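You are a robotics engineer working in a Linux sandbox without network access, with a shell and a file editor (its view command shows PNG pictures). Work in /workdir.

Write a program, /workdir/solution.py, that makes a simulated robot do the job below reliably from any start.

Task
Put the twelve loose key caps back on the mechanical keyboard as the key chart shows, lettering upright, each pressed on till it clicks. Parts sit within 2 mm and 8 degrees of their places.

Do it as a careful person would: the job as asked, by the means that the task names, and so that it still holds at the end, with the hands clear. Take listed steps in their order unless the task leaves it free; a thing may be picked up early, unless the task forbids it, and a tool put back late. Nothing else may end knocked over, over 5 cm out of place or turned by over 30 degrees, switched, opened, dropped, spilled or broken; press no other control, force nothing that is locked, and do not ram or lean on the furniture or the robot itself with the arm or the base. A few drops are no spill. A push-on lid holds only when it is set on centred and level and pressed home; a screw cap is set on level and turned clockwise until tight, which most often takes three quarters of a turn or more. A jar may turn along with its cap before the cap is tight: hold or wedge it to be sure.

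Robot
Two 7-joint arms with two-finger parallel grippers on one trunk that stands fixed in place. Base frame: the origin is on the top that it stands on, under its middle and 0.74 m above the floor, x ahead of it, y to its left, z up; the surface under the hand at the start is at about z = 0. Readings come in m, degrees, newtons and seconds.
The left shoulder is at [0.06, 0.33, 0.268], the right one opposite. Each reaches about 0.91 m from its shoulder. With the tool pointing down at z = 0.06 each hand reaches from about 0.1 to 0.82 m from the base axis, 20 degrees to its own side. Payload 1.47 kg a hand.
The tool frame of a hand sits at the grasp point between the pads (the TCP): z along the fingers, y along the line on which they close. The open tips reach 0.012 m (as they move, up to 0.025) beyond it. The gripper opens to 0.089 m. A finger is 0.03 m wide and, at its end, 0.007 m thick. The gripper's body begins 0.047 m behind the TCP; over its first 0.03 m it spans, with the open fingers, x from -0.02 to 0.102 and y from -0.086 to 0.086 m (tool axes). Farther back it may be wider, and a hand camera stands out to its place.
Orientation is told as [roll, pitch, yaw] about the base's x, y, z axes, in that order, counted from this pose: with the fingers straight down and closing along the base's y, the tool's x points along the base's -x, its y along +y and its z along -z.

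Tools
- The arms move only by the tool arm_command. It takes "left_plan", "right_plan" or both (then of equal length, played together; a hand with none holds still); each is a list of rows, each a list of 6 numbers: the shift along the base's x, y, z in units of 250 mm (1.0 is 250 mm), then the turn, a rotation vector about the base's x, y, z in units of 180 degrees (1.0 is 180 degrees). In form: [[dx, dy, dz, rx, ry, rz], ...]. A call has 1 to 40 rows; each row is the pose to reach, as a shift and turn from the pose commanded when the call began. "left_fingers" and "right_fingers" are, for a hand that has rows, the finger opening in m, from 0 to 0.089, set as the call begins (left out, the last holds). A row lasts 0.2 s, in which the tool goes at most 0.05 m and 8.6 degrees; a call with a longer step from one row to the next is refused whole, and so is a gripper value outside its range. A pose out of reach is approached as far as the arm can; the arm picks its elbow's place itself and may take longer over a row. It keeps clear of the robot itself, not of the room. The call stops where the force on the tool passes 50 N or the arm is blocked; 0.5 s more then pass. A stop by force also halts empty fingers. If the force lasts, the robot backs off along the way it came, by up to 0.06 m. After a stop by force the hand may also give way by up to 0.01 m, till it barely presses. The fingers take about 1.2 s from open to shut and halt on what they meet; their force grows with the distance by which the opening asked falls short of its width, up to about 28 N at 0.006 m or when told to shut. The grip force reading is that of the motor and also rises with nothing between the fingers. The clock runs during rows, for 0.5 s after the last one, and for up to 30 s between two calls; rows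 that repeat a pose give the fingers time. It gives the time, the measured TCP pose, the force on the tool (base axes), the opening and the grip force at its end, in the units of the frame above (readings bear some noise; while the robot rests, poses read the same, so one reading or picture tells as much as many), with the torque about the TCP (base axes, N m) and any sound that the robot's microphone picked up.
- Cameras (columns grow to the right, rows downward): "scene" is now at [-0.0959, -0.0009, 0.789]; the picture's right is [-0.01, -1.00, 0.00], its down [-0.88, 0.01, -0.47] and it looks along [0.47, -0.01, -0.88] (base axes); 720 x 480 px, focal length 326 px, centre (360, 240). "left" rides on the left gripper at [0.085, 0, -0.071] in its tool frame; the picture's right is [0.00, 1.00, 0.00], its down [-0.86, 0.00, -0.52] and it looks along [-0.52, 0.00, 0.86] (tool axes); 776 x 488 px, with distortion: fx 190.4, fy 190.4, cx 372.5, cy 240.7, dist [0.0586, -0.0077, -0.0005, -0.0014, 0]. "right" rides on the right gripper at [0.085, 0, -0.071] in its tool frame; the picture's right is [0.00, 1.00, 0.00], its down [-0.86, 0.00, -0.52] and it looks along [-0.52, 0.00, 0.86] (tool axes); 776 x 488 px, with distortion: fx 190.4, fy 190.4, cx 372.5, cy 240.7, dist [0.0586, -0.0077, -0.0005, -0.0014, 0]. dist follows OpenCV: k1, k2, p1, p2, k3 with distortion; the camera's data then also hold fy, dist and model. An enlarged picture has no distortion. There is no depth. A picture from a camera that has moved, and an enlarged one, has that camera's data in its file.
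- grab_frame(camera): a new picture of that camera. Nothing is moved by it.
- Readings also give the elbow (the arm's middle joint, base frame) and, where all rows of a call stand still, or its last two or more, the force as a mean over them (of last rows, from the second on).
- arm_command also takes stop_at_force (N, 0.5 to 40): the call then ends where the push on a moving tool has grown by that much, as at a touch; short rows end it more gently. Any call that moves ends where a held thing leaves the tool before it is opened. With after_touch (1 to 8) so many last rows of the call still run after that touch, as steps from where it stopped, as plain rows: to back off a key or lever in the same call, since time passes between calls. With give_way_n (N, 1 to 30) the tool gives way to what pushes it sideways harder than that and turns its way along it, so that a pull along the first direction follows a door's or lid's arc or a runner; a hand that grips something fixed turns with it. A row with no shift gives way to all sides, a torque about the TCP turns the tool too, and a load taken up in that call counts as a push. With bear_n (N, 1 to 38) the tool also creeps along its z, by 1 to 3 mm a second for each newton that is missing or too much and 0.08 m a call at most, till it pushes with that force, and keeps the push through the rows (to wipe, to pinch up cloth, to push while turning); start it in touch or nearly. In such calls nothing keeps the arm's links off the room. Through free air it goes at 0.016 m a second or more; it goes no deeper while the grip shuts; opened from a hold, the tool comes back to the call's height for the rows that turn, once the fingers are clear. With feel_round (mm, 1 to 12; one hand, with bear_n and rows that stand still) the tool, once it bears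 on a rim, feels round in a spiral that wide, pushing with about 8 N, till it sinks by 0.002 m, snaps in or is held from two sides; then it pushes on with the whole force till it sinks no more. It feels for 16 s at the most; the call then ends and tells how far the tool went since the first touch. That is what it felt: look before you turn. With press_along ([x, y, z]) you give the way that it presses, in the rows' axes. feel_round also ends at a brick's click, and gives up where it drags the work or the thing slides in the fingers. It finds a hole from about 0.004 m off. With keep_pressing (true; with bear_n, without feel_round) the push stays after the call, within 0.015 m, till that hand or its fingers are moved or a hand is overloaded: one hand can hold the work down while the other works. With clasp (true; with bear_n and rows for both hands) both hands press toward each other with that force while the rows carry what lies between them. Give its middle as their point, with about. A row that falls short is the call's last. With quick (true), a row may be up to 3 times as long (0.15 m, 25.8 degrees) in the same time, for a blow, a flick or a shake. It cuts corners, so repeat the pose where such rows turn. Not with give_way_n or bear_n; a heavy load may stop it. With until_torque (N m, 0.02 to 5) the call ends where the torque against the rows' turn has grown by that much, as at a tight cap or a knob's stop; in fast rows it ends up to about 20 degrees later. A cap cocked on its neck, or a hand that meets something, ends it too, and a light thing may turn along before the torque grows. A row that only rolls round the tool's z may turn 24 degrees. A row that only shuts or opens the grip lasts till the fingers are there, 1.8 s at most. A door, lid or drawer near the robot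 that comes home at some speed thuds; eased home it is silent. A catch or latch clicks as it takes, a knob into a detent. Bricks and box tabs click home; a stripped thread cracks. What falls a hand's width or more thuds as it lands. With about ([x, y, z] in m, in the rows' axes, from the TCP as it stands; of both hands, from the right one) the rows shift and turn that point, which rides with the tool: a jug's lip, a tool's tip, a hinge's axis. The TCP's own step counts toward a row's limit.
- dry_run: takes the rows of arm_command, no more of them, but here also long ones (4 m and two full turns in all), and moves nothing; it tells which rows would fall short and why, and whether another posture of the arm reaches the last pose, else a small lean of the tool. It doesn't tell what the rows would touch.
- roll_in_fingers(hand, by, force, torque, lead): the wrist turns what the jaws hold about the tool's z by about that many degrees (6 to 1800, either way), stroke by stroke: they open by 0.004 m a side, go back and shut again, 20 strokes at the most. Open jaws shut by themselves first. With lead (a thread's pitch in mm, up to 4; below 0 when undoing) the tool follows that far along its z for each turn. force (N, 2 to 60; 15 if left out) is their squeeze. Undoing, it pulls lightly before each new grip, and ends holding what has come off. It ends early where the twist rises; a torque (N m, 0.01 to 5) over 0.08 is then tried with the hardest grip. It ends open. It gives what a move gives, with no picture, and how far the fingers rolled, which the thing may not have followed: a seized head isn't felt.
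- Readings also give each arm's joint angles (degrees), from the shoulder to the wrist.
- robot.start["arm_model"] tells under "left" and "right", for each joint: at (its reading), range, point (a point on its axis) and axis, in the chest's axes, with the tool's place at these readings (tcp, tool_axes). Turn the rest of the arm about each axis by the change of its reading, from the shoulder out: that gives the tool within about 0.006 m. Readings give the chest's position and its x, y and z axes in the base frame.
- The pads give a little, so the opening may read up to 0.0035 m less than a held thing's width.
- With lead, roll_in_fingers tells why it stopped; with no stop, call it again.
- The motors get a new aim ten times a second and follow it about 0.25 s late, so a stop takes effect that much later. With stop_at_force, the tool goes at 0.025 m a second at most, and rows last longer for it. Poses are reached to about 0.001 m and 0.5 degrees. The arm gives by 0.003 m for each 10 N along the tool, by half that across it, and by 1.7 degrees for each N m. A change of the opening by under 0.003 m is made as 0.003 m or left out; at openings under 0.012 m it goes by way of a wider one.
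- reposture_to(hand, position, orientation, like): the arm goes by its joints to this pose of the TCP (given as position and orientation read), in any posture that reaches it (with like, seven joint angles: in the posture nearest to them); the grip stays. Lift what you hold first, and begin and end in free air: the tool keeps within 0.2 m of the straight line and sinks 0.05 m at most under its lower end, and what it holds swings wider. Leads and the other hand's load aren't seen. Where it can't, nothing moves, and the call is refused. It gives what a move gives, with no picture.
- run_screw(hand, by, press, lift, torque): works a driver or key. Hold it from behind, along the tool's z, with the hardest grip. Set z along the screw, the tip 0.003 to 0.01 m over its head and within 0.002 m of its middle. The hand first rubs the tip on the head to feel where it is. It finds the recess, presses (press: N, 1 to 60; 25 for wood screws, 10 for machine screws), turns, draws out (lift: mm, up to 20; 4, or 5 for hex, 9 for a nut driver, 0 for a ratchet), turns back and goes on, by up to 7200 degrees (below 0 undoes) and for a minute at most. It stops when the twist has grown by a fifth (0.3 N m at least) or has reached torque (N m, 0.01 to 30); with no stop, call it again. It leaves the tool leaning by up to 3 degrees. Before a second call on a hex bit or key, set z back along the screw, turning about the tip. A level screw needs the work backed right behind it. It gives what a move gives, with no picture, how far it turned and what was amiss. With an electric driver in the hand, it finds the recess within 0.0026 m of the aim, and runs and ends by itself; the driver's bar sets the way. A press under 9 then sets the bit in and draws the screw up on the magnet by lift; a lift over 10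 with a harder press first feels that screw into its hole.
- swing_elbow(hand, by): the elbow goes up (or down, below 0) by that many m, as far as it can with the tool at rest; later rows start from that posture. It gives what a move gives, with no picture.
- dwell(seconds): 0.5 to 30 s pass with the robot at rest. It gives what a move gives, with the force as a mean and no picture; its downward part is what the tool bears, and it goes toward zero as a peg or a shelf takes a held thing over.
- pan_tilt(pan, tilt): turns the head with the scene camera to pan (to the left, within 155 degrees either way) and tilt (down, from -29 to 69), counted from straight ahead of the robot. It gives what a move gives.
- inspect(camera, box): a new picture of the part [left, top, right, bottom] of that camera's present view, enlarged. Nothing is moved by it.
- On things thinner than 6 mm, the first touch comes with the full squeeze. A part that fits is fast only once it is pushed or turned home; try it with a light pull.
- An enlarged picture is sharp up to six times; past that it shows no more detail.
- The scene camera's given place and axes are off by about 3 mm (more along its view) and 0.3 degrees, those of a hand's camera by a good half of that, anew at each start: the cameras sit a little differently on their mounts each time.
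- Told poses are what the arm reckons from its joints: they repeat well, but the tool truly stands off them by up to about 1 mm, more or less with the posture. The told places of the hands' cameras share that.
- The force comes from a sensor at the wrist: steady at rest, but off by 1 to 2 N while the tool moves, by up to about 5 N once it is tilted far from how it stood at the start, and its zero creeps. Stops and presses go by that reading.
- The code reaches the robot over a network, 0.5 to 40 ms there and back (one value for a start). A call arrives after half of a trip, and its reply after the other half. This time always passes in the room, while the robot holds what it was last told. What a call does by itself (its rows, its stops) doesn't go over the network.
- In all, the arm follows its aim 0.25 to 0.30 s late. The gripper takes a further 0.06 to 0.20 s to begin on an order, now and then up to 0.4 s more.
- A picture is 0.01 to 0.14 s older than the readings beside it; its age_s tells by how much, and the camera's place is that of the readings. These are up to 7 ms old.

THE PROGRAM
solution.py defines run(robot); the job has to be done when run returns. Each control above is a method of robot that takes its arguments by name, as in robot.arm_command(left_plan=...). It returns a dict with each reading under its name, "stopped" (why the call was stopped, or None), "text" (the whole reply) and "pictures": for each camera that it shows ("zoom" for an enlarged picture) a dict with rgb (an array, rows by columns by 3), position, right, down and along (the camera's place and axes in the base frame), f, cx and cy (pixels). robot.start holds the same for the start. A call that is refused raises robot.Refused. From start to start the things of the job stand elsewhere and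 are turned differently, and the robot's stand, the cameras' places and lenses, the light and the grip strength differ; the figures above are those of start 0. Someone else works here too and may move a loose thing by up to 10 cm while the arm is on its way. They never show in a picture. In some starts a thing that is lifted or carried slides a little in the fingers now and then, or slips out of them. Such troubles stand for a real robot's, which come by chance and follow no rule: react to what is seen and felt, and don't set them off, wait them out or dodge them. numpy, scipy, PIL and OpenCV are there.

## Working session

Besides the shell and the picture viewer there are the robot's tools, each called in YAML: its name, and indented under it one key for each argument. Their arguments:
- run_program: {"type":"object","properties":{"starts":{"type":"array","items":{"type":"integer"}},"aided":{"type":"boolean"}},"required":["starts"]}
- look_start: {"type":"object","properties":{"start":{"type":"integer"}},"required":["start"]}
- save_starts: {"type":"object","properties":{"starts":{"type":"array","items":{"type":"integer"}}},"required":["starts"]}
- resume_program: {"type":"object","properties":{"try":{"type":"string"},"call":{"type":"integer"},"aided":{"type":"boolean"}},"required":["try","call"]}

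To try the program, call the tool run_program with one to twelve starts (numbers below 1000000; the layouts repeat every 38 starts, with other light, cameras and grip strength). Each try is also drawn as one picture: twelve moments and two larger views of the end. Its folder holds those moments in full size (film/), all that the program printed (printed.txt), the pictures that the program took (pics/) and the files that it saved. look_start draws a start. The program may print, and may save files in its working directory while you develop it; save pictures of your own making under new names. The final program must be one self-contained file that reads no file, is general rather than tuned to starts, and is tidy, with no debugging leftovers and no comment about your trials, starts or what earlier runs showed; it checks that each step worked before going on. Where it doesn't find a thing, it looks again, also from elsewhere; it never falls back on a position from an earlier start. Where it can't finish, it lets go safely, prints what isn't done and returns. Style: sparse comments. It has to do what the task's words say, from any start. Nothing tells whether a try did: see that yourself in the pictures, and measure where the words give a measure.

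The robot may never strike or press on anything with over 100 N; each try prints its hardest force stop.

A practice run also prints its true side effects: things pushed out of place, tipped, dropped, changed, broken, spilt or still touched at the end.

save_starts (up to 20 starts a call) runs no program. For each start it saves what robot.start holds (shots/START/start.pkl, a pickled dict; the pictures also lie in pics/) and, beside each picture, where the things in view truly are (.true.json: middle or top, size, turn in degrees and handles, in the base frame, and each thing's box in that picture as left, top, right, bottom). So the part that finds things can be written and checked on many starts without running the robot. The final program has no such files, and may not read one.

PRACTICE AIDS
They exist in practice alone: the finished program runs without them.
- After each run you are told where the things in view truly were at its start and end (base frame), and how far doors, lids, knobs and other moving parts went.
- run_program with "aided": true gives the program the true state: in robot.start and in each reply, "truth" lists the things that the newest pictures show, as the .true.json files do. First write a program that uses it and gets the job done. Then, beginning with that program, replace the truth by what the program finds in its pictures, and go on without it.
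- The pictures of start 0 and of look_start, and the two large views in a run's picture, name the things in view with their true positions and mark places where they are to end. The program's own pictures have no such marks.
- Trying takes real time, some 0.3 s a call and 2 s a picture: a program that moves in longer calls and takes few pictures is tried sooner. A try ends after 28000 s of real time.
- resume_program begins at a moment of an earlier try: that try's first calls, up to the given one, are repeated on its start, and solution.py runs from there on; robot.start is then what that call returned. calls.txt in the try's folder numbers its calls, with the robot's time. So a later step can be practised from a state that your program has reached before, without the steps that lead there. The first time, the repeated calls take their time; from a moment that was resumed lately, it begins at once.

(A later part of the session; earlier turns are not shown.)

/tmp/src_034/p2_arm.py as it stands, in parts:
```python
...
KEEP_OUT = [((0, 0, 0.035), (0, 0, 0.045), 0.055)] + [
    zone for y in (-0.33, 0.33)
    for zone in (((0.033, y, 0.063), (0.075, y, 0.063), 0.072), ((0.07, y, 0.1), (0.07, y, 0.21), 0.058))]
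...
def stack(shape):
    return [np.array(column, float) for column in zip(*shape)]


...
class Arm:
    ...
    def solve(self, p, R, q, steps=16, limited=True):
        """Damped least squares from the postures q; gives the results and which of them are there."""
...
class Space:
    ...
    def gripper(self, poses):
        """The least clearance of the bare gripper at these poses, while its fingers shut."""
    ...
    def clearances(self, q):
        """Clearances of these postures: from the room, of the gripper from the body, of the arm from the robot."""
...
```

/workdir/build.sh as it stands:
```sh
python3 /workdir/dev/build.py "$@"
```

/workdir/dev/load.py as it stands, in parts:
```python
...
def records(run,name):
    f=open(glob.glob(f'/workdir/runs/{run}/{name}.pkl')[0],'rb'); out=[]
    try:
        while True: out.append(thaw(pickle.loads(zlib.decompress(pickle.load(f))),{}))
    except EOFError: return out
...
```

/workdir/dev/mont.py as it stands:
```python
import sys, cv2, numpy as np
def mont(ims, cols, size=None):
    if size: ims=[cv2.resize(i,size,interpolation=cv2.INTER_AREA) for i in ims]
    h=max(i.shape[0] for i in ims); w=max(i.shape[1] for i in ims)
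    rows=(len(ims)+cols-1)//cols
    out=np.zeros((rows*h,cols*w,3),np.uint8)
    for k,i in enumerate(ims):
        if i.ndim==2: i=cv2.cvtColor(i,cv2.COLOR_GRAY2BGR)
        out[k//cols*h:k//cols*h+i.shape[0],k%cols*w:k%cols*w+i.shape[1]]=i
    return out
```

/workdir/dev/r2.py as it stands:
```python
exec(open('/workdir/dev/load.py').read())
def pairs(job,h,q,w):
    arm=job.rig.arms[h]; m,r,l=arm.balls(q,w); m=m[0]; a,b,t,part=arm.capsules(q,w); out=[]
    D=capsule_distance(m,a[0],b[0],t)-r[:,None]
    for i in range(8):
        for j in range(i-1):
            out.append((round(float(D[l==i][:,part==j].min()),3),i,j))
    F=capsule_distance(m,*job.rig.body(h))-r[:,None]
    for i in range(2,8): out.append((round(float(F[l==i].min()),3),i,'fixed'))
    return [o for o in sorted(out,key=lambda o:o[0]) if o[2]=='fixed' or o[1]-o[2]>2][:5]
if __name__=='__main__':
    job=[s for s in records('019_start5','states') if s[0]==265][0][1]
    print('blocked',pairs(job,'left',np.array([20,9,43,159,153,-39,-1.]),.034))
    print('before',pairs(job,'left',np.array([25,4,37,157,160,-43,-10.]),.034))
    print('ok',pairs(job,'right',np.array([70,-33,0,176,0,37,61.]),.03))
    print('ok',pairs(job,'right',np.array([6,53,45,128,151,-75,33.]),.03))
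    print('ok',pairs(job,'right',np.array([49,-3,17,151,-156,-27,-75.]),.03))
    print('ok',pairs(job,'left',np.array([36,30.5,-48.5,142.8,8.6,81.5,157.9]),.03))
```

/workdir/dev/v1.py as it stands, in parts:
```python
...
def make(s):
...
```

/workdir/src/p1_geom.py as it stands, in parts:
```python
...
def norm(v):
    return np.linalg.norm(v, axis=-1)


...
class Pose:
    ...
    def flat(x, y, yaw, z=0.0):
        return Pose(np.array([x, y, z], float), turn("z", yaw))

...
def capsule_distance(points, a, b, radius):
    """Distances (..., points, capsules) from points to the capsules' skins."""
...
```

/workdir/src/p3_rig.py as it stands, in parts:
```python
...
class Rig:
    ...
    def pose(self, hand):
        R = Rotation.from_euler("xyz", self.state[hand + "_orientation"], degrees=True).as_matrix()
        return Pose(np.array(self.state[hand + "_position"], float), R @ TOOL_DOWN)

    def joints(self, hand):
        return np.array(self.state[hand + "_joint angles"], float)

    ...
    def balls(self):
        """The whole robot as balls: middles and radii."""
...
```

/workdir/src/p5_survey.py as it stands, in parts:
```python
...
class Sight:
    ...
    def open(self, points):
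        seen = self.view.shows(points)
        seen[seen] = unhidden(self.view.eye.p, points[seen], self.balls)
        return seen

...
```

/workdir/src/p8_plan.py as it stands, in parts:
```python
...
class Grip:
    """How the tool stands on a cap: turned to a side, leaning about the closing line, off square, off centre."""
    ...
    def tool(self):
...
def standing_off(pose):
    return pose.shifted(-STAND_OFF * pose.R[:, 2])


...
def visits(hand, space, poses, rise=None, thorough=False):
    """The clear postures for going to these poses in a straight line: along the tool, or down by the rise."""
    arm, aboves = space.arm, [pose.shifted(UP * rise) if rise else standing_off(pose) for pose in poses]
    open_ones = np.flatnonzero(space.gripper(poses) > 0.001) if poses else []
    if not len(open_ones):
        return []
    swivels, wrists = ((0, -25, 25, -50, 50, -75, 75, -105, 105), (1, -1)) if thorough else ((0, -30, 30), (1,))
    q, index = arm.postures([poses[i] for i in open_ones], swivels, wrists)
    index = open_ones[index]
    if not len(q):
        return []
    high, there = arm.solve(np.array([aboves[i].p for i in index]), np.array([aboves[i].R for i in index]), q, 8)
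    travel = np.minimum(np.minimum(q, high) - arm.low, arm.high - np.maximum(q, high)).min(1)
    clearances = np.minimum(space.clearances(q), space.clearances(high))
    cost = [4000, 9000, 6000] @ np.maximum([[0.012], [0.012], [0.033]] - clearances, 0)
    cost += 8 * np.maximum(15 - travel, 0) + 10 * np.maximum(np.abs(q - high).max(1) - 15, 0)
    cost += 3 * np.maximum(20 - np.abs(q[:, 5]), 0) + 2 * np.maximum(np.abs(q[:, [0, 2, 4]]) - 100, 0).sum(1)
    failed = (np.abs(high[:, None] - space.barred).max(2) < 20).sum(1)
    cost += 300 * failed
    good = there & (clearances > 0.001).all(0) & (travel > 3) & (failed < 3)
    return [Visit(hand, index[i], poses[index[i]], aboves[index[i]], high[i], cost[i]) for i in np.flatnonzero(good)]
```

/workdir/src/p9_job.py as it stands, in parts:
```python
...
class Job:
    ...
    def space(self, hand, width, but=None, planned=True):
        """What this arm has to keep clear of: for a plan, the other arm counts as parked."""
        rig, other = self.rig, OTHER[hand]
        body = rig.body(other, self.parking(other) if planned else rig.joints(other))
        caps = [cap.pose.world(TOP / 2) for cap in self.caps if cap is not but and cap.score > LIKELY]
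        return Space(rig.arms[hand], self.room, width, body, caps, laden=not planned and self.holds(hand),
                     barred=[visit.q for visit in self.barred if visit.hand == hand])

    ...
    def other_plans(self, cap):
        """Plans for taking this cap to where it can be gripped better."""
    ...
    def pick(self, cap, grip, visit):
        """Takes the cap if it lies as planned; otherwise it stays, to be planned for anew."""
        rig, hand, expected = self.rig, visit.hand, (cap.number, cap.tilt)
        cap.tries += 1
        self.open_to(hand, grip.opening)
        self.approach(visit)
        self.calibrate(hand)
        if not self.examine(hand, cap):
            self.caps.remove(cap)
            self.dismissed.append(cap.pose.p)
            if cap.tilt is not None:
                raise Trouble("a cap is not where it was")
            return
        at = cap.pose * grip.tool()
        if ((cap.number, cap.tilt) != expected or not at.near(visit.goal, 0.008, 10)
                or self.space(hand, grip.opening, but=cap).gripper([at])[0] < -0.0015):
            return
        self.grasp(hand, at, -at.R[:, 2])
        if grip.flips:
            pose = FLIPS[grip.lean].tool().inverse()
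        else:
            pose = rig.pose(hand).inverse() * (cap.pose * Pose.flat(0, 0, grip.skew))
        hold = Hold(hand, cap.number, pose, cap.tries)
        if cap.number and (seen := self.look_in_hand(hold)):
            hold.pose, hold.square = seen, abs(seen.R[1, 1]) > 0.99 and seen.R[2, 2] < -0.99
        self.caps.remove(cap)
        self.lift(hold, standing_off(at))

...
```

```bash
cd /workdir; grep -n -A8 -E "^F[0-9]+ \[ ?0.0[34][0-9]* +0.25" runs/034_start5/notes.txt runs/028_start5/notes.txt | cut -c1-220; cat dev/v2.py dev/v3.py | head -60
```

```text
runs/034_start5/notes.txt:176:F9 [0.0406 0.2541 0.    ] 96 Grip(side=180, lean=54, skew=0, offset=0.003, opening=0.034, flips=False) left [  24.   16.   62.  152.   -7.   75. -166.] 318
runs/034_start5/notes.txt-177-  travel left 2 2 off 1.5 t 455.0
runs/034_start5/notes.txt-178-  examine 9 0.990 0.128 [-0.3  0.6  0. ] -0.2
runs/034_start5/notes.txt-179-  gripped 0.0173 28.5 [ 0.1  0.1 -0.1]
runs/034_start5/notes.txt-180-  in hand 9 0.974 p [-12.2  -0.2  31.9] r -0.4 w 0.0173
runs/034_start5/notes.txt-181-@ 436 t 465.4
runs/034_start5/notes.txt-182-  travel left 2 2 off 1.0 t 469.2
runs/034_start5/notes.txt-183-  put down [0.29 0.26 0.  ] -120.0 [-0.2 -0.  -0.4] True
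runs/034_start5/notes.txt-184-@ 443 t 476.3
--
runs/028_start5/notes.txt:177:F9 [ 0.0406  0.2542 -0.    ] 96 Grip(side=180, lean=54, skew=0, offset=0.003, opening=0.034, flips=False) left [  24.   16.   62.  152.   -7.   75. -166.] 293
runs/028_start5/notes.txt-178-  travel left 2 2 off 1.3 t 479.3
runs/028_start5/notes.txt-179-  examine 9 0.990 0.127 [-0.3  0.8  0. ] -0.2
runs/028_start5/notes.txt-180-  gripped 0.0173 28.0 [ 0.4  0.3 -0.1]
runs/028_start5/notes.txt-181-  in hand 9 0.974 p [-12.5  -0.2  31.6] r -0.3 w 0.0173
runs/028_start5/notes.txt-182-@ 467 t 486.1
runs/028_start5/notes.txt-183-  travel left 3 3 off 0.6 t 490.9
runs/028_start5/notes.txt-184-  put down [0.29 0.26 0.  ] -120.0 [ 0.1 -0.1  0. ] True
runs/028_start5/notes.txt-185-@ 475 t 498.3
exec(open('/workdir/dev/v1.py').read().split("if __name__")[0])
for s,p in ((5,(.04,.255)),(30,(.152,-.337)),(34,(.048,-.402))):
    job=make(s); cap=min(job.caps,key=lambda c:norm(c.pose.p[:2]-p)); print(s,cap.pose.yaw,job.room.keyboard.p,[ (c.pose.p[:2]-p).round(3) for c in job.caps if 0<norm(c.pose.p-cap.pose.p)<.08])
    rows=[]
    for o in (.034,.05,.065,.08):
        G=[Grip(a,l,k,off,o) for a in SIDES for l in (-36,-30,-24,-12,24,34,44,54,62) for k in (0,-15,15,-30,30,-42,42) for off in (0,.003,.005)]
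        P=[cap.pose*g.tool() for g in G]; sp=job.space('right',o,but=cap)
        ro=vi=np.inf
        for w in np.arange(o,CAP_WIDTH,-.018):
            a,b,r=stack(gripper_shape(w)+[((0,0,-.16),(0,0,-.24),.038)]); m,ow=balls_along(a,b,r); m=np.array([x.world(m) for x in P]); r=r[ow]
            ro=np.minimum(ro,sp.from_room(m,r,np.full(len(r),7))); vi=np.minimum(vi,sp.from_body(m,r,False))
            if w==o: ko=(capsule_distance(m,*stack(KEEP_OUT)).min(2)-r).min(1)
        rows+=[(min(a,b,c),a,b,c,g) for a,b,c,g in zip(ro,vi,ko,G)]
    for r in sorted(rows,key=lambda r:-r[0])[:9]: print('  room %.4f visual %.4f keep %.4f'%r[1:4],(r[4].side,r[4].lean,r[4].skew,r[4].offset,r[4].opening))
exec(open('/workdir/dev/v1.py').read().split("if __name__")[0])
for s,p in ((5,(.04,.255)),(30,(.152,-.337)),(34,(.048,-.402))):
    job=make(s); cap=min(job.caps,key=lambda c:norm(c.pose.p[:2]-p)); print(s)
    for c in job.caps[:]:
        if s==5 and 0<norm(c.pose.p-cap.pose.p)<.08: job.caps.remove(c)
    rows=[]
    for h in HANDS:
      for o in (.034,.065,.08):
        G=[Grip(a,l,k,off,o) for a in SIDES for l in (-34,-24,34,44,54,62) for k in (0,-15,15,-30,30,-42,42) for off in (0,.004)]
        P=[cap.pose*g.tool() for g in G]; sp=job.space(h,o,but=cap); gc=sp.gripper(P); ok=np.flatnonzero(gc>.001)
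        if not len(ok): continue
        q,ix=sp.arm.postures([P[i] for i in ok],(0,-25,25,-55,55,-85,85,-120,120),(1,-1)); ix=ok[ix]
        if not len(q): continue
        c=sp.clearances(q); tr=np.minimum(q-sp.arm.low,sp.arm.high-q).min(1)
        rows+=[(min(c[0,i],c[2,i],gc[ix[i]],tr[i]/1000),h,c[:,i].round(3),tr[i].round(),G[ix[i]],q[i].round().astype(int)) for i in range(len(q))]
    for r in sorted(rows,key=lambda r:-r[0])[:10]: print('  ',r[1][0],r[2],r[3],(r[4].side,r[4].lean,r[4].skew,r[4].offset,r[4].opening),r[5])
```

```bash
cd /workdir; cat > dev/v4.py <<'EOF'
exec(open('/workdir/dev/v1.py').read().split("if __name__")[0])
for s,p in ((5,(.04,.255)),):
    job=make(s); cap=min(job.caps,key=lambda c:norm(c.pose.p[:2]-p))
    job.caps=[cap]; cap.number=6; cap.tries=0
    for plan in sorted(job.other_plans(cap),key=lambda p:p[0])[:8]:
        c,_,g,v=plan; print(round(c),v.hand,vars(g).values(),v.q.round(),round(v.cost))
EOF
python3 dev/v4.py; python3 dev/v1.py 1 2 3 4 6 7 9 10 11 13 14 15 16 17 18 19 20 21 22 23 24 26 28 29 31 33 36 37
```

```text
667 right dict_values([0, -34, -15, 0.003, 0.065, False]) [  49.   28.   40.  125. -100.   18.  -86.] 222
686 right dict_values([0, -34, -15, 0.003, 0.065, False]) [ 55.  27.  34. 125. -99.  15. -85.] 241
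689 left dict_values([0, -34, -15, 0.003, 0.065, False]) [ 79. -24.  26. 170.  11.  67.  -8.] 249
693 left dict_values([0, -34, -15, 0.003, 0.065, False]) [101. -23.  -0. 170.   1.  66.   1.] 248
721 right dict_values([0, -34, -15, 0.003, 0.08, False]) [  49.   28.   40.  125. -100.   18.  -86.] 201
737 left dict_values([0, -34, -15, 0.003, 0.065, False]) [123. -24. -26. 170.  -9.  67.  10.] 285
740 right dict_values([0, -34, -15, 0.003, 0.08, False]) [ 55.  27.  34. 125. -99.  15. -85.] 219
743 left dict_values([0, -34, -15, 0.003, 0.08, False]) [ 79. -24.  26. 170.  11.  67.  -8.] 228
2 [-0.001  0.249] 101 l (0, -34, 0, 0, 0.034) [105 -19  26 166   7  66  -8] 108 route 3 t 0.4 1.0
7 [0.019 0.237] 102 r (90, -24, 0, 0, 0.034) [  50   27   40  127  -60   15 -134] 128 route 2 t 0.5 3.2
10 [ 0.08  -0.055] 107 l (90, -24, 0, 0, 0.034) [ 28  20  49 129   4  54  46] 18 route 1 t 0.5 0.0
11 [ 0.148 -0.287] 98 l (270, -24, 30, 0, 0.034) [53 41 25 93 10 48 86] 77 route 1 t 0.2 0.0
15 [ 0.107 -0.419] 101 r (90, -34, 0, 0, 0.034) [-16 -33 -61 166 -23  70  27] 41 route 1 t 0.4 0.0
18 [0.107 0.234] 107 r (270, -34, 0, 0, 0.034) [  90   25  -21  129  -75  -21 -122] 3 route 2 t 0.5 0.3
22 [ 0.16  -0.281] 111 l (180, -12, 0, 0, 0.034) [56 41 25 90 -5 52 94] 36 route 1 t 0.4 0.0
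26 [ 0.135 -0.26 ] 103 l (180, -24, 0, 0, 0.034) [ 52  37  26 101  13  45  84] 85 route 1 t 0.3 0.0
33 [0.068 0.075] 111 r (90, -24, 0, 0, 0.034) [ 29  20  49 130   8  49  55] 20 route 1 t 0.6 0.0
33 [0.007 0.099] 109 l (180, 0, 0, -0.0, 0.03) [103 -31   0 174   0  36 149] 101 route 2 t 0.0 0.5
36 [0.105 0.234] 106 r (180, -24, 0, 0, 0.034) [ 54  25  26 121  23  26 100] 3 route 1 t 0.7 0.0
```

```bash
cd /workdir; cat > dev/v4.py <<'EOF'
exec(open('/workdir/dev/v1.py').read().split("if __name__")[0])
job=make(5); cap=min(job.caps,key=lambda c:norm(c.pose.p[:2]-(.04,.255))); print(cap.pose.p,cap.pose.yaw)
job.caps=[cap]; cap.number=6; cap.tries=0
for pose in (cap.pose,Pose.flat(.0406,.2541,96)):
    cap.pose=pose
    g=Grip(180,54,0,.003,.034); sp=job.space('left',.034,but=cap); t=cap.pose*g.tool()
    print(sp.gripper([t]))
    q,ok=sp.arm.solve(standing_off(t).p,t.R,[24,16,62,152,-7,75,-166]); print(q,ok,sp.clearances(q).T)
    q,ok=sp.arm.solve(t.p,t.R,q); print(q,ok,sp.clearances(q).T)
    for plan in sorted(job.other_plans(cap),key=lambda p:p[0])[:4]:
        c,_,g,v=plan; print(round(c),v.hand,vars(g).values(),v.q.round(),round(v.cost))
EOF
python3 dev/v4.py
```

```text
[0.04  0.255 0.   ] 96.00000000000001
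[0.0008]
[[  23.9724   15.5      62.3233  152.6339   -7.1318   74.6875 -166.1621]] [ True] [[0.0343 0.0245 0.0045]]
[[  24.7594   17.4564   59.8978  158.5185   -9.9328   67.8548 -164.2577]] [ True] [[0.0109 0.0008 0.0057]]
667 right dict_values([0, -34, -15, 0.003, 0.065, False]) [  49.   28.   40.  125. -100.   18.  -86.] 222
686 right dict_values([0, -34, -15, 0.003, 0.065, False]) [ 55.  27.  34. 125. -99.  15. -85.] 241
689 left dict_values([0, -34, -15, 0.003, 0.065, False]) [ 79. -24.  26. 170.  11.  67.  -8.] 249
693 left dict_values([0, -34, -15, 0.003, 0.065, False]) [101. -23.  -0. 170.   1.  66.   1.] 248
[0.0015]
[[  24.0455   15.6827   62.1416  152.444    -7.3207   74.7847 -166.0871]] [ True] [[0.034  0.0254 0.0051]]
[[  24.7985   17.599    59.7386  158.3333  -10.1078   67.9678 -164.2087]] [ True] [[0.0109 0.0015 0.0058]]
596 left dict_values([180, 54, 0, 0.003, 0.034, False]) [  24.   16.   62.  152.   -7.   75. -166.] 315
630 left dict_values([180, 54, 0, 0.003, 0.034, False]) [  35.   12.   52.  153.   -3.   74. -170.] 349
657 left dict_values([180, 54, 0, 0.003, 0.034, False]) [-22. -18. 114. 152.  18.  78. 168.] 368
658 right dict_values([0, -34, -15, 0.003, 0.065, False]) [  49.   28.   40.  125. -100.   18.  -86.] 213
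```

```bash
cd /workdir; cat > dev/sub.py <<'EOF'
def sub(f,a,b):
    f='/workdir/'+f; s=open(f).read(); assert s.count(a)==1,(f,a,s.count(a)); open(f,'w').write(s.replace(a,b))
EOF
python3 - <<'EOF'
exec(open('dev/sub.py').read())
sub('src/p8_plan.py','space.gripper(poses) > 0.001) if','space.gripper(poses) > -0.0005) if')
sub('src/p8_plan.py','(clearances > 0.001).all(0)','(clearances > [[0.001], [-0.0005], [0.001]]).all(0)')
sub('src/p9_job.py','gripper([at])[0] < -0.0015','gripper([at])[0] < -0.002')
EOF
python3 dev/v4.py | grep -v '^\[' | head -3; sh build.sh
```

```text
605 right dict_values([0, -34, -15, 0.003, 0.05, False]) [  49.   28.   40.  125. -100.   18.  -86.] 235
608 left dict_values([180, 54, 0, 0.003, 0.034, False]) [  24.   15.   62.  153.   -7.   75. -166.] 326
624 right dict_values([0, -34, -15, 0.003, 0.05, False]) [ 55.  27.  34. 125. -99.  15. -85.] 254
1981 lines
```

run_program:
  starts: [17,0]

```text
start 17: the program ran to its end; ended at 603 s after 573 calls; force stops 0; side effects: none; picture: runs/035_start17/film.png
truly, at the start (base frame, m): key cap middle [0.407, -0.075, 0.006], turned -38.0 degrees; key cap middle [0.398, -0.183, 0.006], turned -104.0 degrees; key cap middle [0.333, -0.762, 0.006], turned -139.0 degrees; key cap middle [0.077, -0.715, 0.006], turned -29.0 degrees; key cap middle [0.176, -0.393, 0.006], turned -146.0 degrees; key cap middle [0.304, -0.134, 0.006], turned -160.0 degrees; key cap middle [0.168, -0.636, 0.006], turned -153.0 degrees; key cap middle [0.138, -0.114, 0.006], turned -171.0 degrees; key cap middle [0.202, -0.05, 0.006], turned 174.0 degrees; key cap middle [0.382, -0.299, 0.006], turned -161.0 degrees; key cap middle [0.322, -0.679, 0.006], turned -116.0 degrees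; key cap middle [0.385, -0.566, 0.006], turned -161.0 degrees; colour ink cartridge middle [0.321, 0.299, 0.11], turned -90.0 degrees; black ink cartridge middle [0.321, 0.326, 0.11], turned -90.0 degrees; clogged print head middle [0.316, 0.31, 0.095], turned -90.0 degrees; inkjet printer middle [0.34, 0.31, 0.063], turned -90.0 degrees
truly, at the end (base frame, m): key cap middle [0.335, -0.273, 0.03], turned -90.0 degrees; key cap middle [0.335, -0.292, 0.03], turned -90.0 degrees; key cap middle [0.335, -0.311, 0.03], turned -90.0 degrees; key cap middle [0.335, -0.33, 0.03], turned -90.0 degrees; key cap middle [0.335, -0.359, 0.03], turned -90.0 degrees; key cap middle [0.335, -0.378, 0.03], turned -90.0 degrees; key cap middle [0.335, -0.397, 0.03], turned -90.0 degrees; key cap middle [0.335, -0.416, 0.03], turned -90.0 degrees; key cap middle [0.335, -0.445, 0.03], turned -90.0 degrees; key cap middle [0.335, -0.464, 0.03], turned -90.0 degrees; key cap middle [0.335, -0.483, 0.03], turned -90.0 degrees; key cap middle [0.336, -0.502, 0.03], turned -90.0 degrees
TROUBLE a cap slipped out of the fingers
TROUBLE a cap slipped out of the fingers
TROUBLE the left hand falls short
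All twelve caps are on.

start 0: the program ran to its end; ended at 793 s after 710 calls; force stops 0; side effects: none; picture: runs/035_start0/film.png
truly, at the start (base frame, m): key cap middle [0.181, 0.348, 0.006], turned -142.0 degrees; key cap middle [0.151, 0.257, 0.006], turned -92.0 degrees; key cap middle [0.126, -0.268, 0.006], turned 178.0 degrees; key cap middle [0.033, -0.155, 0.006], turned -111.0 degrees; key cap middle [0.052, -0.219, 0.006], turned 22.0 degrees; key cap middle [0.29, 0.37, 0.006], turned 106.0 degrees; key cap middle [0.124, -0.208, 0.006], turned 115.0 degrees; key cap middle [0.002, 0.161, 0.006], turned -6.0 degrees; key cap middle [-0.054, 0.267, 0.006], turned -69.0 degrees; key cap middle [0.224, 0.314, 0.006], turned 15.0 degrees; key cap middle [0.284, -0.261, 0.006], turned 7.0 degrees; key cap middle [0.287, 0.03, 0.006], turned -62.0 degrees; key chart middle [0.432, 0.037, 0.089], turned -95.0 degrees; mechanical keyboard middle [0.18, 0.05, 0.018], turned -90.0 degrees; colour ink cartridge middle [0.221, 0.749, 0.11], turned -90.0 degrees; black ink cartridge middle [0.221, 0.776, 0.11], turned -90.0 degrees
truly, at the end (base frame, m): key cap middle [0.235, 0.177, 0.03], turned -90.0 degrees; key cap middle [0.235, 0.158, 0.03], turned -89.0 degrees; key cap middle [0.235, 0.139, 0.03], turned -90.0 degrees; key cap middle [0.235, 0.119, 0.03], turned -90.0 degrees; key cap middle [0.235, 0.091, 0.03], turned -90.0 degrees; key cap middle [0.235, 0.072, 0.03], turned -90.0 degrees; key cap middle [0.235, 0.053, 0.03], turned -90.0 degrees; key cap middle [0.235, 0.034, 0.03], turned -90.0 degrees; key cap middle [0.235, 0.005, 0.03], turned -90.0 degrees; key cap middle [0.235, -0.014, 0.03], turned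 -90.0 degrees; key cap middle [0.235, -0.033, 0.03], turned -90.0 degrees; key cap middle [0.235, -0.052, 0.03], turned -89.0 degrees
TROUBLE the right arm finds no way
TROUBLE the right arm finds no way
TROUBLE the right arm finds no way
TROUBLE the right arm finds no way
TROUBLE the right arm finds no way
TROUBLE the right arm finds no way
All twelve caps are on.
```

```bash
cd /workdir; grep -v "^     " runs/035_start17/notes.txt | grep -B7 -A32 -E "DROP" | cut -c1-200 | head -130
```

```text
@ 262 t 263.3
F3 0 [ 0.3362 -0.76    0.    ] -140 0 0 0 -0.005 0.03 False right [ -29.   24.  -30.  118.   17.   43. -110.] 0
  travel right 1 1 off 1.1 t 267.4
  examine 3 0.980 0.075 [-3.8 -2.1  0. ] 0.2
  gripped 0.0158 27.6 [ 0.1 -0.3  0.1] False
  in hand 3 0.985 p [ 4.8  0.  30.6] r -0.8 w 0.0158
@ 274 t 278.3
  DROP at [ 0.4077 -0.4547  0.1023] stopped (right hand): the held thing left the tool; the commanded pose is now the measured one None
TROUBLE a cap slipped out of the fingers
@ 276 t 281.1 back off
@ 277 t 283.4
  travel right 1 1 off 1.9 t 285.9
survey 0.767 [ 0.2799 -0.4028  0.    ] -89.749 True [(0, 0.33), (0, 0.33), (0, 0.34), (0, 0.35), (0, 0.35), (0, 0.39), (3, 0.99), (4, 1.0), (5, 1.0), (8, 0.95), (9, 0.97), (10, 0.97)]
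@ 289 t 285.9
F3 0 [ 0.4221 -0.5572  0.    ] -123 0 0 0 -0.005 0.03 False right [-33.   7.  -0. 137.  -0.  35. -90.] 0
  travel right 1 1 off 1.9 t 292.4
  examine 3 0.980 0.074 [-4.2 -1.9 -0. ] 0.3
  gripped 0.0158 27.8 [-0.1  0.2 -0.7] False
  in hand 3 0.979 p [ 4.4 -0.1 29.8] r -0.1 w 0.0158
@ 303 t 305.4
  travel right 1 1 off 1.8 t 307.0
  row [3] [ 0.2 -0.1  0. ] -0.3 -89.91
  in hand 3 0.977 p [ 4.7 -0.1 29.8] r -0.0 w 0.0158
  seat 3 nb [-1] rubbed 0 nudge [0. 0.] True
  on slot 3 0.977 [-0.9 -0.3 -0. ] 0.1
@ 324 t 324.9
F4 0 [ 0.0764 -0.7141  0.    ] -28 180 0 0 0.005 0.03 False right [-55.   1. -32. 146.   1.  34. -60.] 0
  travel right 1 1 off 2.9 t 328.6
  examine 4 0.975 0.100 [ 0.6 -1.6  0. ] -0.4
  gripped 0.0158 27.5 [-0.4  0.3  0.3] False
  in hand 4 0.981 p [-5.   0.  30.8] r -0.0 w 0.0158
@ 339 t 341.8
  travel right 1 1 off 0.9 t 345.4
  row [4, 5, 8, 9] [-0.3  0.1  0. ] -0.2 -89.84
  in hand 4 0.973 p [-4.7 -0.1 30.8] r 0.1 w 0.0155
  seat 4 nb [-1] rubbed 0 nudge [0. 0.] True
  on slot 4 0.970 [ 0.7 -0.2  0. ] 0.1
@ 359 t 362.6
F10 0 [ 0.3863 -0.2974  0.    ] -161 180 0 0 -0.005 0.03 False right [-25. -10.  32. 156.  10.  33. 160.] 54
  travel right 1 1 off 0.5 t 366.8
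  examine 10 0.972 0.187 [-4.  -2.1  0. ] -0.0
  gripped 0.0158 27.8 [-0.2 -0.  -0.5] False
  in hand 10 0.972 p [ 4.8 -0.2 30. ] r 0.0 w 0.0158
  DROP at [ 0.3876 -0.2977  0.064 ] stopped in row 8 (right hand): the held thing left the tool; the commanded pose is now the measured one None
TROUBLE a cap slipped out of the fingers
@ 372 t 377.8 back off
@ 373 t 380.1
  travel right 1 1 off 2.2 t 384.2
survey 0.7555 [ 0.2795 -0.4027  0.    ] -89.7071 True [(0, 0.33), (0, 0.33), (0, 0.34), (0, 0.35), (0, 0.35), (0, 0.39), (5, 1.0), (8, 0.95), (9, 0.97), (10, 0.97)]
@ 385 t 384.2
F10 0 [ 0.3862 -0.2973  0.    ] -160 180 0 0 -0.005 0.03 False right [-25. -10.  32. 156.  10.  33. 159.] 45
  travel right 1 1 off 0.8 t 391.5
  examine 10 0.969 0.184 [-4.2 -1.8  0. ] 0.2
  gripped 0.0158 28.1 [ 0.5  0.6 -0.5] False
  in hand 10 0.974 p [ 5.4 -0.1 30. ] r -0.1 w 0.0158
@ 399 t 404.4
  travel right 2 2 off 0.3 t 407.9
  row [10] [-0.1 -0.7 -0. ] -0.2 -89.84
  in hand 10 0.972 p [ 5.6 -0.  30. ] r 0.0 w 0.0158
  seat 10 nb [1] rubbed 0 nudge [0. 0.] True
  on slot 10 0.969 [-0.  -0.3  0. ] -0.1
@ 425 t 430.3
F9 0 [ 0.2055 -0.0478  0.    ] 174 0 0 0 0.005 0.03 False right [ 32. -13.  32. 159.  12.  33.  59.] 0
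  travel right 1 1 off 2.2 t 433.8
  examine 9 0.981 0.118 [-3.4 -2.2  0. ] -0.2
  gripped 0.0158 28.0 [ 0.4  0.1 -0.2] False
  in hand 9 0.98 p [-5.7  0.2 30.3] r -0.4 w 0.0158
@ 437 t 444.1
  travel right 1 1 off 0.9 t 448.1
  row [5, 8, 9] [ 0.2  0.8 -0. ] -0.3 -89.83
  in hand 9 0.985 p [-5.7 -0.2 30.3] r 0.1 w 0.0158
  seat 9 nb [1] rubbed 0 nudge [0. 0.] True
  on slot 9 0.972 [-0.8 -0.3 -0. ] -0.1
@ 457 t 465.0
F8 0 [ 0.1421 -0.1121  0.    ] -171 0 0 0 -0.005 0.03 False right [ 70. -33.   0. 176.  -0.  37.  61.] 88
  travel right 1 1 off 1.8 t 470.7
```

```bash
cd /workdir; grep -v "^     " runs/035_start0/notes.txt | grep -B6 -A6 -E "TROUBLE" | cut -c1-200 | head -90;  grep -v "^     " runs/035_start17/notes.txt | grep -B8 -A8 -E "falls short" | cut -c1-200
```

```text
@ 331 t 355.9
F1 0 [0.1807 0.3481 0.    ] -143 0 0 0 0.005 0.03 False right [ 65.  60.  29.  57. -27.  69.  53.] 194
  SPLIT @ 332 1 right [41.0, 23.0, 31.0, 114.0, -16.0, 47.0, -9.0] [53.0, 41.0, 30.0, 86.0, -21.0, 58.0, 22.0]
  SPLIT @ 333 1 right [53.0, 41.0, 30.0, 86.0, -21.0, 58.0, 22.0] [65.0, 60.0, 29.0, 57.0, -27.0, 69.0, 53.0]
  SPLIT @ 333 0 right [53.0, 41.0, 30.0, 86.0, -21.0, 58.0, 22.0] [59.0, 50.0, 29.0, 71.0, -24.0, 63.0, 38.0]
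  SPLIT @ 334 0 right [60.0, 50.0, 28.0, 71.0, -22.0, 63.0, 37.0] [65.0, 60.0, 29.0, 57.0, -27.0, 69.0, 53.0]
TROUBLE the right arm finds no way
@ 334 t 360.1 back off
@ 335 t 361.3
  travel right 1 2 off 0.3 t 366.6
survey 0.7307 [0.1776 0.0501 0.    ] -89.7462 True [(1, 1.0), (5, 1.0), (7, 1.0), (8, 1.0), (9, 1.0)]
@ 344 t 366.6
F1 0 [0.1807 0.3481 0.    ] -143 0 0 0 0.005 0.03 False right [80. 56. -0. 58.  0. 66. 42.] 264
  SPLIT @ 345 1 right [39.0, 18.0, 2.0, 66.0, -1.0, 95.0, 22.0] [59.0, 37.0, 1.0, 62.0, -0.0, 81.0, 32.0]
  SPLIT @ 346 1 right [58.0, 38.0, 2.0, 61.0, -1.0, 81.0, 32.0] [80.0, 56.0, -0.0, 58.0, 0.0, 66.0, 42.0]
  SPLIT @ 346 0 right [58.0, 38.0, 2.0, 61.0, -1.0, 81.0, 32.0] [69.0, 47.0, 1.0, 60.0, -0.0, 73.0, 37.0]
  SPLIT @ 347 0 right [67.0, 48.0, 4.0, 59.0, -3.0, 74.0, 38.0] [80.0, 56.0, -0.0, 58.0, 0.0, 66.0, 42.0]
TROUBLE the right arm finds no way
@ 347 t 374.0 back off
@ 348 t 376.1
  travel right 1 2 off 0.3 t 379.3
survey 0.7247 [0.1771 0.05   0.    ] -89.7911 True [(1, 1.0), (5, 1.0), (7, 1.0), (8, 1.0), (9, 1.0)]
@ 356 t 379.3
F5 0 [ 0.0516 -0.2181 -0.    ] 22 270 -24 0 0 0.034 False left [ 46.  25.  46. 128. -71.  26. -99.] 28
--
F1 0 [0.1807 0.3481 0.    ] -143 0 0 0 0.005 0.03 False right [ 65.  60.  29.  57. -27.  69.  53.] 194
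  travel left 1 2 off 0.5 t 451.3
  SPLIT @ 415 1 right [32.0, 20.0, 15.0, 66.0, -13.0, 97.0, 26.0] [48.0, 40.0, 22.0, 62.0, -20.0, 83.0, 40.0]
  SPLIT @ 416 1 right [48.0, 39.0, 22.0, 63.0, -20.0, 83.0, 40.0] [65.0, 60.0, 29.0, 57.0, -27.0, 69.0, 53.0]
  SPLIT @ 416 0 right [48.0, 39.0, 22.0, 63.0, -20.0, 83.0, 40.0] [56.0, 49.0, 26.0, 60.0, -24.0, 76.0, 47.0]
  SPLIT @ 417 0 right [56.0, 49.0, 26.0, 60.0, -24.0, 76.0, 47.0] [65.0, 60.0, 29.0, 57.0, -27.0, 69.0, 53.0]
TROUBLE the right arm finds no way
@ 417 t 455.8 back off
@ 418 t 457.8
  travel right 1 2 off 0.6 t 462.2
survey 0.7239 [0.1767 0.0501 0.    ] -89.6836 True [(1, 1.0), (7, 1.0), (8, 1.0), (9, 1.0)]
@ 427 t 462.2
F1 0 [0.1807 0.3481 0.    ] -143 0 0 0 0.005 0.03 False right [80. 56. -0. 58.  0. 66. 42.] 264
  SPLIT @ 428 1 right [39.0, 18.0, 1.0, 67.0, -0.0, 95.0, 21.0] [59.0, 37.0, 1.0, 63.0, -0.0, 80.0, 32.0]
  SPLIT @ 429 1 right [59.0, 37.0, 0.0, 63.0, -0.0, 81.0, 32.0] [80.0, 56.0, -0.0, 58.0, 0.0, 66.0, 42.0]
  SPLIT @ 429 0 right [59.0, 37.0, 0.0, 63.0, -0.0, 81.0, 32.0] [69.0, 46.0, 0.0, 60.0, -0.0, 73.0, 37.0]
  SPLIT @ 430 0 right [68.0, 46.0, 3.0, 60.0, -2.0, 73.0, 38.0] [80.0, 56.0, -0.0, 58.0, 0.0, 66.0, 42.0]
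TROUBLE the right arm finds no way
@ 430 t 470.3 back off
@ 431 t 472.3
  travel right 1 2 off 0.2 t 476.7
survey 0.7263 [0.1777 0.0491 0.    ] -89.6339 True [(1, 1.0), (7, 1.0), (8, 1.0), (9, 1.0)]
@ 439 t 476.7
F7 0 [ 0.1237 -0.2078  0.    ] 115 90 -24 0 0 0.034 False left [ 50.  26.  26. 117.  21.  38.  81.] 3
--
@ 612 t 705.2
F1 0 [0.1807 0.3481 0.    ] -143 0 0 0 0.005 0.03 False right [ 65.  60.  29.  57. -27.  69.  53.] 194
  SPLIT @ 613 1 right [33.0, -0.0, 31.0, 142.0, 0.0, 39.0, -26.0] [49.0, 30.0, 30.0, 100.0, -13.0, 54.0, 14.0]
  SPLIT @ 614 1 right [50.0, 30.0, 29.0, 100.0, -12.0, 54.0, 13.0] [65.0, 60.0, 29.0, 57.0, -27.0, 69.0, 53.0]
  SPLIT @ 614 0 right [50.0, 30.0, 29.0, 100.0, -12.0, 54.0, 13.0] [57.0, 45.0, 29.0, 78.0, -20.0, 61.0, 33.0]
  SPLIT @ 615 0 right [58.0, 44.0, 28.0, 78.0, -19.0, 61.0, 33.0] [65.0, 60.0, 29.0, 57.0, -27.0, 69.0, 53.0]
TROUBLE the right arm finds no way
@ 615 t 709.6 back off
@ 616 t 710.9
  travel right 1 2 off 0.5 t 715.0
survey 0.7232 [0.1765 0.0502 0.    ] -89.6612 True [(1, 1.0)]
@ 625 t 715.0
F1 0 [0.1807 0.3481 0.    ] -143 0 0 0 0.005 0.03 False right [80. 56. -0. 58.  0. 66. 42.] 264
  SPLIT @ 626 1 right [40.0, 18.0, 0.0, 66.0, -0.0, 95.0, 21.0] [60.0, 37.0, 0.0, 62.0, -0.0, 81.0, 32.0]
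  SPLIT @ 627 1 right [60.0, 38.0, 0.0, 62.0, -0.0, 81.0, 32.0] [80.0, 56.0, -0.0, 58.0, 0.0, 66.0, 42.0]
  SPLIT @ 627 0 right [60.0, 38.0, 0.0, 62.0, -0.0, 81.0, 32.0] [70.0, 47.0, 0.0, 60.0, -0.0, 73.0, 37.0]
  SPLIT @ 628 0 right [68.0, 47.0, 3.0, 60.0, -2.0, 74.0, 38.0] [80.0, 56.0, -0.0, 58.0, 0.0, 66.0, 42.0]
TROUBLE the right arm finds no way
@ 628 t 721.8 back off
@ 629 t 723.1
  travel right 1 2 off 0.7 t 726.8
survey 0.7274 [0.178  0.0494 0.    ] -89.6387 True [(1, 1.0)]
@ 637 t 726.8
F1 0 [0.1807 0.3481 0.    ] -143 90 34 0 0 0.034 False right [ 51.  43.  26.  97.  25.  27. -81.] 15
  in hand 8 0.977 p [ 4.  -0.1 30.4] r 0.1 w 0.0158
  seat 8 nb [-1] rubbed 0 nudge [0. 0.] True
  on slot 8 0.981 [-0.4  0.1 -0. ] -0.0
@ 489 t 502.6
F5 0 [ 0.1749 -0.3922  0.    ] -147 0 -12 -15 0 0.034 False left [ 72.  77.  23.  24. -11.  80.  97.] 15
  travel right 1 1 off 0.3 t 507.4
  travel left 2 3 off 8.2 t 514.1
  examine 5 0.985 0.092 [-0.4 -1.6  0. ] 0.0
TROUBLE the left hand falls short
@ 499 t 517.9 back off
@ 501 t 520.5
  travel left 2 3 off 0.1 t 526.2
survey 0.7404 [ 0.2794 -0.4025  0.    ] -89.6836 True [(0, 0.33), (0, 0.33), (0, 0.34), (0, 0.35), (0, 0.35), (0, 0.39), (5, 1.0)]
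@ 514 t 527.5
F5 0 [ 0.1744 -0.3939  0.    ] -147 180 24 0 0 0.034 False left [ 73.  58.   0.  59.  27.  59. -87.] 86
  travel left 1 2 off 3.0 t 536.4
  examine 5 0.975 0.079 [-1.1 -0.   0. ] 0.0
```

```bash
cd /workdir; cat dev/r3.py; grep -E "^(49[5-9]|500) " runs/035_start17/moves.txt | cut -c1-220; grep -E "^(33[2-5]|34[5-8]) " runs/035_start0/moves.txt | cut -c1-220; python3 -c "
import pickle;s=pickle.load(open('shots/0/start.pkl','rb'));print(s['arm_model']['right']['range'])"
```

```text
exec(open('/workdir/dev/r2.py').read().split("if __name__")[0])
def detail(job,h,q,w=.03):
    q=np.array(q,float); arm=job.rig.arms[h]; m,r,l=arm.balls(q,w); a,b,t=job.rig.body(h)
    print(pairs(job,h,q,w)); D=capsule_distance(m[0],a,b,t)-r[:,None]
    for k in np.argsort(D.min(1))[:3]: print('  ',l[k],m[0][k],r[k],D[k].argmin(),D[k].min().round(3),a[D[k].argmin()],b[D[k].argmin()])
if __name__=='__main__':
    job=[s for s in records('024_start8','states') if s[0]==361][0][1]
    print(job.rig.joints('left'))
    for q in ([76,39,0,87,0,55,105],[79,44,0,79,0,57,98]): detail(job,'right',q)
    job=[s for s in records('024_start5','states') if s[0]==175][0][1]
    detail(job,'right',job.rig.joints('right'),.017)
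497 516.0 arm l [ -4.4  -2.9 -19.6] at [ 0.1822 -0.3905  0.0499] [   0.1  -12.  -161.7] F [ 0.3  0.1 -0.5] w 0.034 [74 77 14 25 -2 77 95]  
498 517.1 arm l [-0.3 -0.9  0.1] at [ 0.1812 -0.3905  0.0499] [   0.1  -12.  -161.7] F [ 0.2 -0.1 -0.4] w 0.034 [74 79 14 21 -2 79 95]  
499 517.9 arm l [ 0.7 -0.9  0.1] at [ 0.1811 -0.3905  0.05  ] [   0.1  -12.  -161.7] F [ 0.2  0.  -0.5] w 0.034 [74 79 14 21 -2 79 95]  
500 519.1 arm l [0. 0. 0.] at [ 0.1812 -0.3905  0.05  ] [   0.1  -12.  -161.7] F [ 0.3  0.  -0.5] w 0.034 [74 79 14 21 -2 79 95]  
332 357.5 arm r [0. 0. 0.] at [0.2353 0.1626 0.0949] [ -0.2   0.2 -90.1] F [ 0.1 -0.6  0. ] w 0.0296 [ 41  23  31 114 -16  47  -9]  
333 359.0 rep r  at [0.2122 0.2793 0.0996] [  -1.6    0.8 -114.6] F [-0.2  0.2  0.7] w 0.0296 [ 53  41  30  86 -21  58  22]  
334 360.1 rep r  at [0.1981 0.3209 0.0882] [  -1.3   -0.1 -128.1] F [-0.3  0.   0.2] w 0.0296 [ 60  50  28  71 -22  63  37]  
335 361.3 arm r [0. 0. 0.] at [0.1986 0.3206 0.0885] [  -1.4    0.1 -128. ] F [-0.5 -0.2 -0.1] w 0.0296 [ 60  50  28  71 -22  63  37]  
345 371.1 rep r  at [0.4834 0.0241 0.3913] [   0.1   -0.1 -161.4] F [0.2 0.5 0.1] w 0.0296 [39 18  2 66 -1 95 22]  
346 372.4 rep r  at [0.3857 0.229  0.2408] [   0.    -0.4 -151.9] F [ 0.2 -0.2  0.3] w 0.0296 [58 38  2 61 -1 81 32]  
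347 374.0 rep r  at [0.2955 0.304  0.1578] [   0.1   -0.4 -147.4] F [-0.4 -0.7  0.1] w 0.0296 [67 48  4 59 -3 74 38]  
348 376.1 arm r [0. 0. 0.] at [0.2945 0.304  0.1576] [   0.1   -0.4 -147.4] F [-0.4 -0.3  0. ] w 0.0296 [67 47  4 59 -3 74 38]  
[[-175.0, 175.0], [-116.0, 118.0], [-175.0, 175.0], [-3.0, 181.0], [-175.0, 175.0], [-95.0, 178.0], [-175.0, 175.0]]
```

```bash
cd /workdir; cat > dev/r9.py <<'EOF'
exec(open('/workdir/dev/load.py').read())
def detail(job,h,q,w=.03,n=4):
    q=np.array(q,float); arm=job.rig.arms[h]; m,r,l=arm.balls(q,w); sp=job.space(h,w,planned=False); a,b,t=sp.fixed
    print(q,sp.clearances(q).T); D=capsule_distance(m[0],a,b,t)-r[:,None]; D[l<2]=9
    seen=set()
    for k in np.argsort(D.min(1)):
        key=(l[k],D[k].argmin())
        if key in seen: continue
        seen.add(key); print('  link',l[k],m[0][k],r[k],'vs',D[k].argmin(),D[k].min().round(3),a[D[k].argmin()],b[D[k].argmin()],t[D[k].argmin()])
        if len(seen)>=n: break
    K=capsule_distance(m[0],*stack(KEEP_OUT))-r[:,None]; K[l<5]=9; k=K.min(1).argmin(); print('  keep',l[k],m[0][k],r[k],K[k].argmin(),K[k].min().round(3))
if __name__=='__main__':
    job=[s for s in records('035_start0','states') if s[0]==334][0][1]
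    print(job.rig.joints('left'))
    for q in ([65,60,29,57,-27,69,53],[60,50,28,71,-22,63,37],[80,56,0,58,0,66,42],[67,48,4,59,-3,74,38]): detail(job,'right',q)
EOF
python3 dev/r9.py
```

```text
[  0.2 -20.1   0.1  75.   -0.2 125.    0.2]
[ 65.  60.  29.  57. -27.  69.  53.] [[0.029 0.001 0.021]]
  link 2 [-0.0264 -0.2976  0.2638] 0.042 vs 0 0.019 [ 0.0599 -0.3302  0.0178] [ 0.0599 -0.3302  0.2078] 0.047
  link 7 [0.143  0.3293 0.1746] 0.014 vs 4 0.022 [0.0599 0.3298 0.0178] [0.0599 0.3298 0.2078] 0.047
  link 6 [0.1741 0.3529 0.3149] 0.043 vs 8 0.031 [0.0599 0.3418 0.2678] [0.0598 0.2998 0.2678] 0.05
  link 7 [0.1549 0.3872 0.2323] 0.012 vs 8 0.049 [0.0599 0.3418 0.2678] [0.0598 0.2998 0.2678] 0.05
  keep 7 [0.143  0.3293 0.1746] 0.014 4 0.001
[ 60.  50.  28.  71. -22.  63.  37.] [[0.0754 0.0204 0.0419]]
  link 2 [-0.0228 -0.2895  0.2627] 0.042 vs 0 0.018 [ 0.0599 -0.3302  0.0178] [ 0.0599 -0.3302  0.2078] 0.047
  link 7 [0.1498 0.3602 0.1399] 0.007 vs 4 0.041 [0.0599 0.3298 0.0178] [0.0599 0.3298 0.2078] 0.047
  link 7 [0.1643 0.3478 0.2593] 0.012 vs 8 0.043 [0.0599 0.3418 0.2678] [0.0598 0.2998 0.2678] 0.05
  link 6 [0.1996 0.3198 0.2601] 0.038 vs 8 0.052 [0.0599 0.3418 0.2678] [0.0598 0.2998 0.2678] 0.05
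  keep 7 [0.1498 0.3602 0.1399] 0.007 4 0.02
[80. 56.  0. 58.  0. 66. 42.] [[ 0.0329 -0.0015  0.0113]]
  link 2 [-0.0319 -0.3208  0.2633] 0.042 vs 0 0.019 [ 0.0599 -0.3302  0.0178] [ 0.0599 -0.3302  0.2078] 0.047
  link 7 [0.1405 0.3298 0.1639] 0.014 vs 4 0.02 [0.0599 0.3298 0.0178] [0.0599 0.3298 0.2078] 0.047
  link 6 [0.1591 0.2785 0.3203] 0.043 vs 8 0.021 [0.0599 0.3418 0.2678] [0.0598 0.2998 0.2678] 0.05
  link 7 [0.1526 0.3875 0.2379] 0.012 vs 8 0.046 [0.0599 0.3418 0.2678] [0.0598 0.2998 0.2678] 0.05
  keep 7 [0.1405 0.3298 0.1639] 0.014 4 -0.002
[67. 48.  4. 59. -3. 74. 38.] [[0.1022 0.1246 0.0987]]
  link 2 [-0.0271 -0.2997  0.2624] 0.042 vs 0 0.018 [ 0.0599 -0.3302  0.0178] [ 0.0599 -0.3302  0.2078] 0.047
  link 6 [0.2937 0.3081 0.3988] 0.043 vs 37 0.109 [0.3081 0.3139 0.5532] [0.3331 0.3139 0.5532] 0.0035
  link 7 [0.2584 0.2842 0.259 ] 0.014 vs 8 0.135 [0.0599 0.3418 0.2678] [0.0598 0.2998 0.2678] 0.05
  link 3 [ 0.1151 -0.2002  0.3949] 0.042 vs 0 0.145 [ 0.0599 -0.3302  0.0178] [ 0.0599 -0.3302  0.2078] 0.047
  keep 7 [0.2583 0.284  0.243 ] 0.014 4 0.125
```

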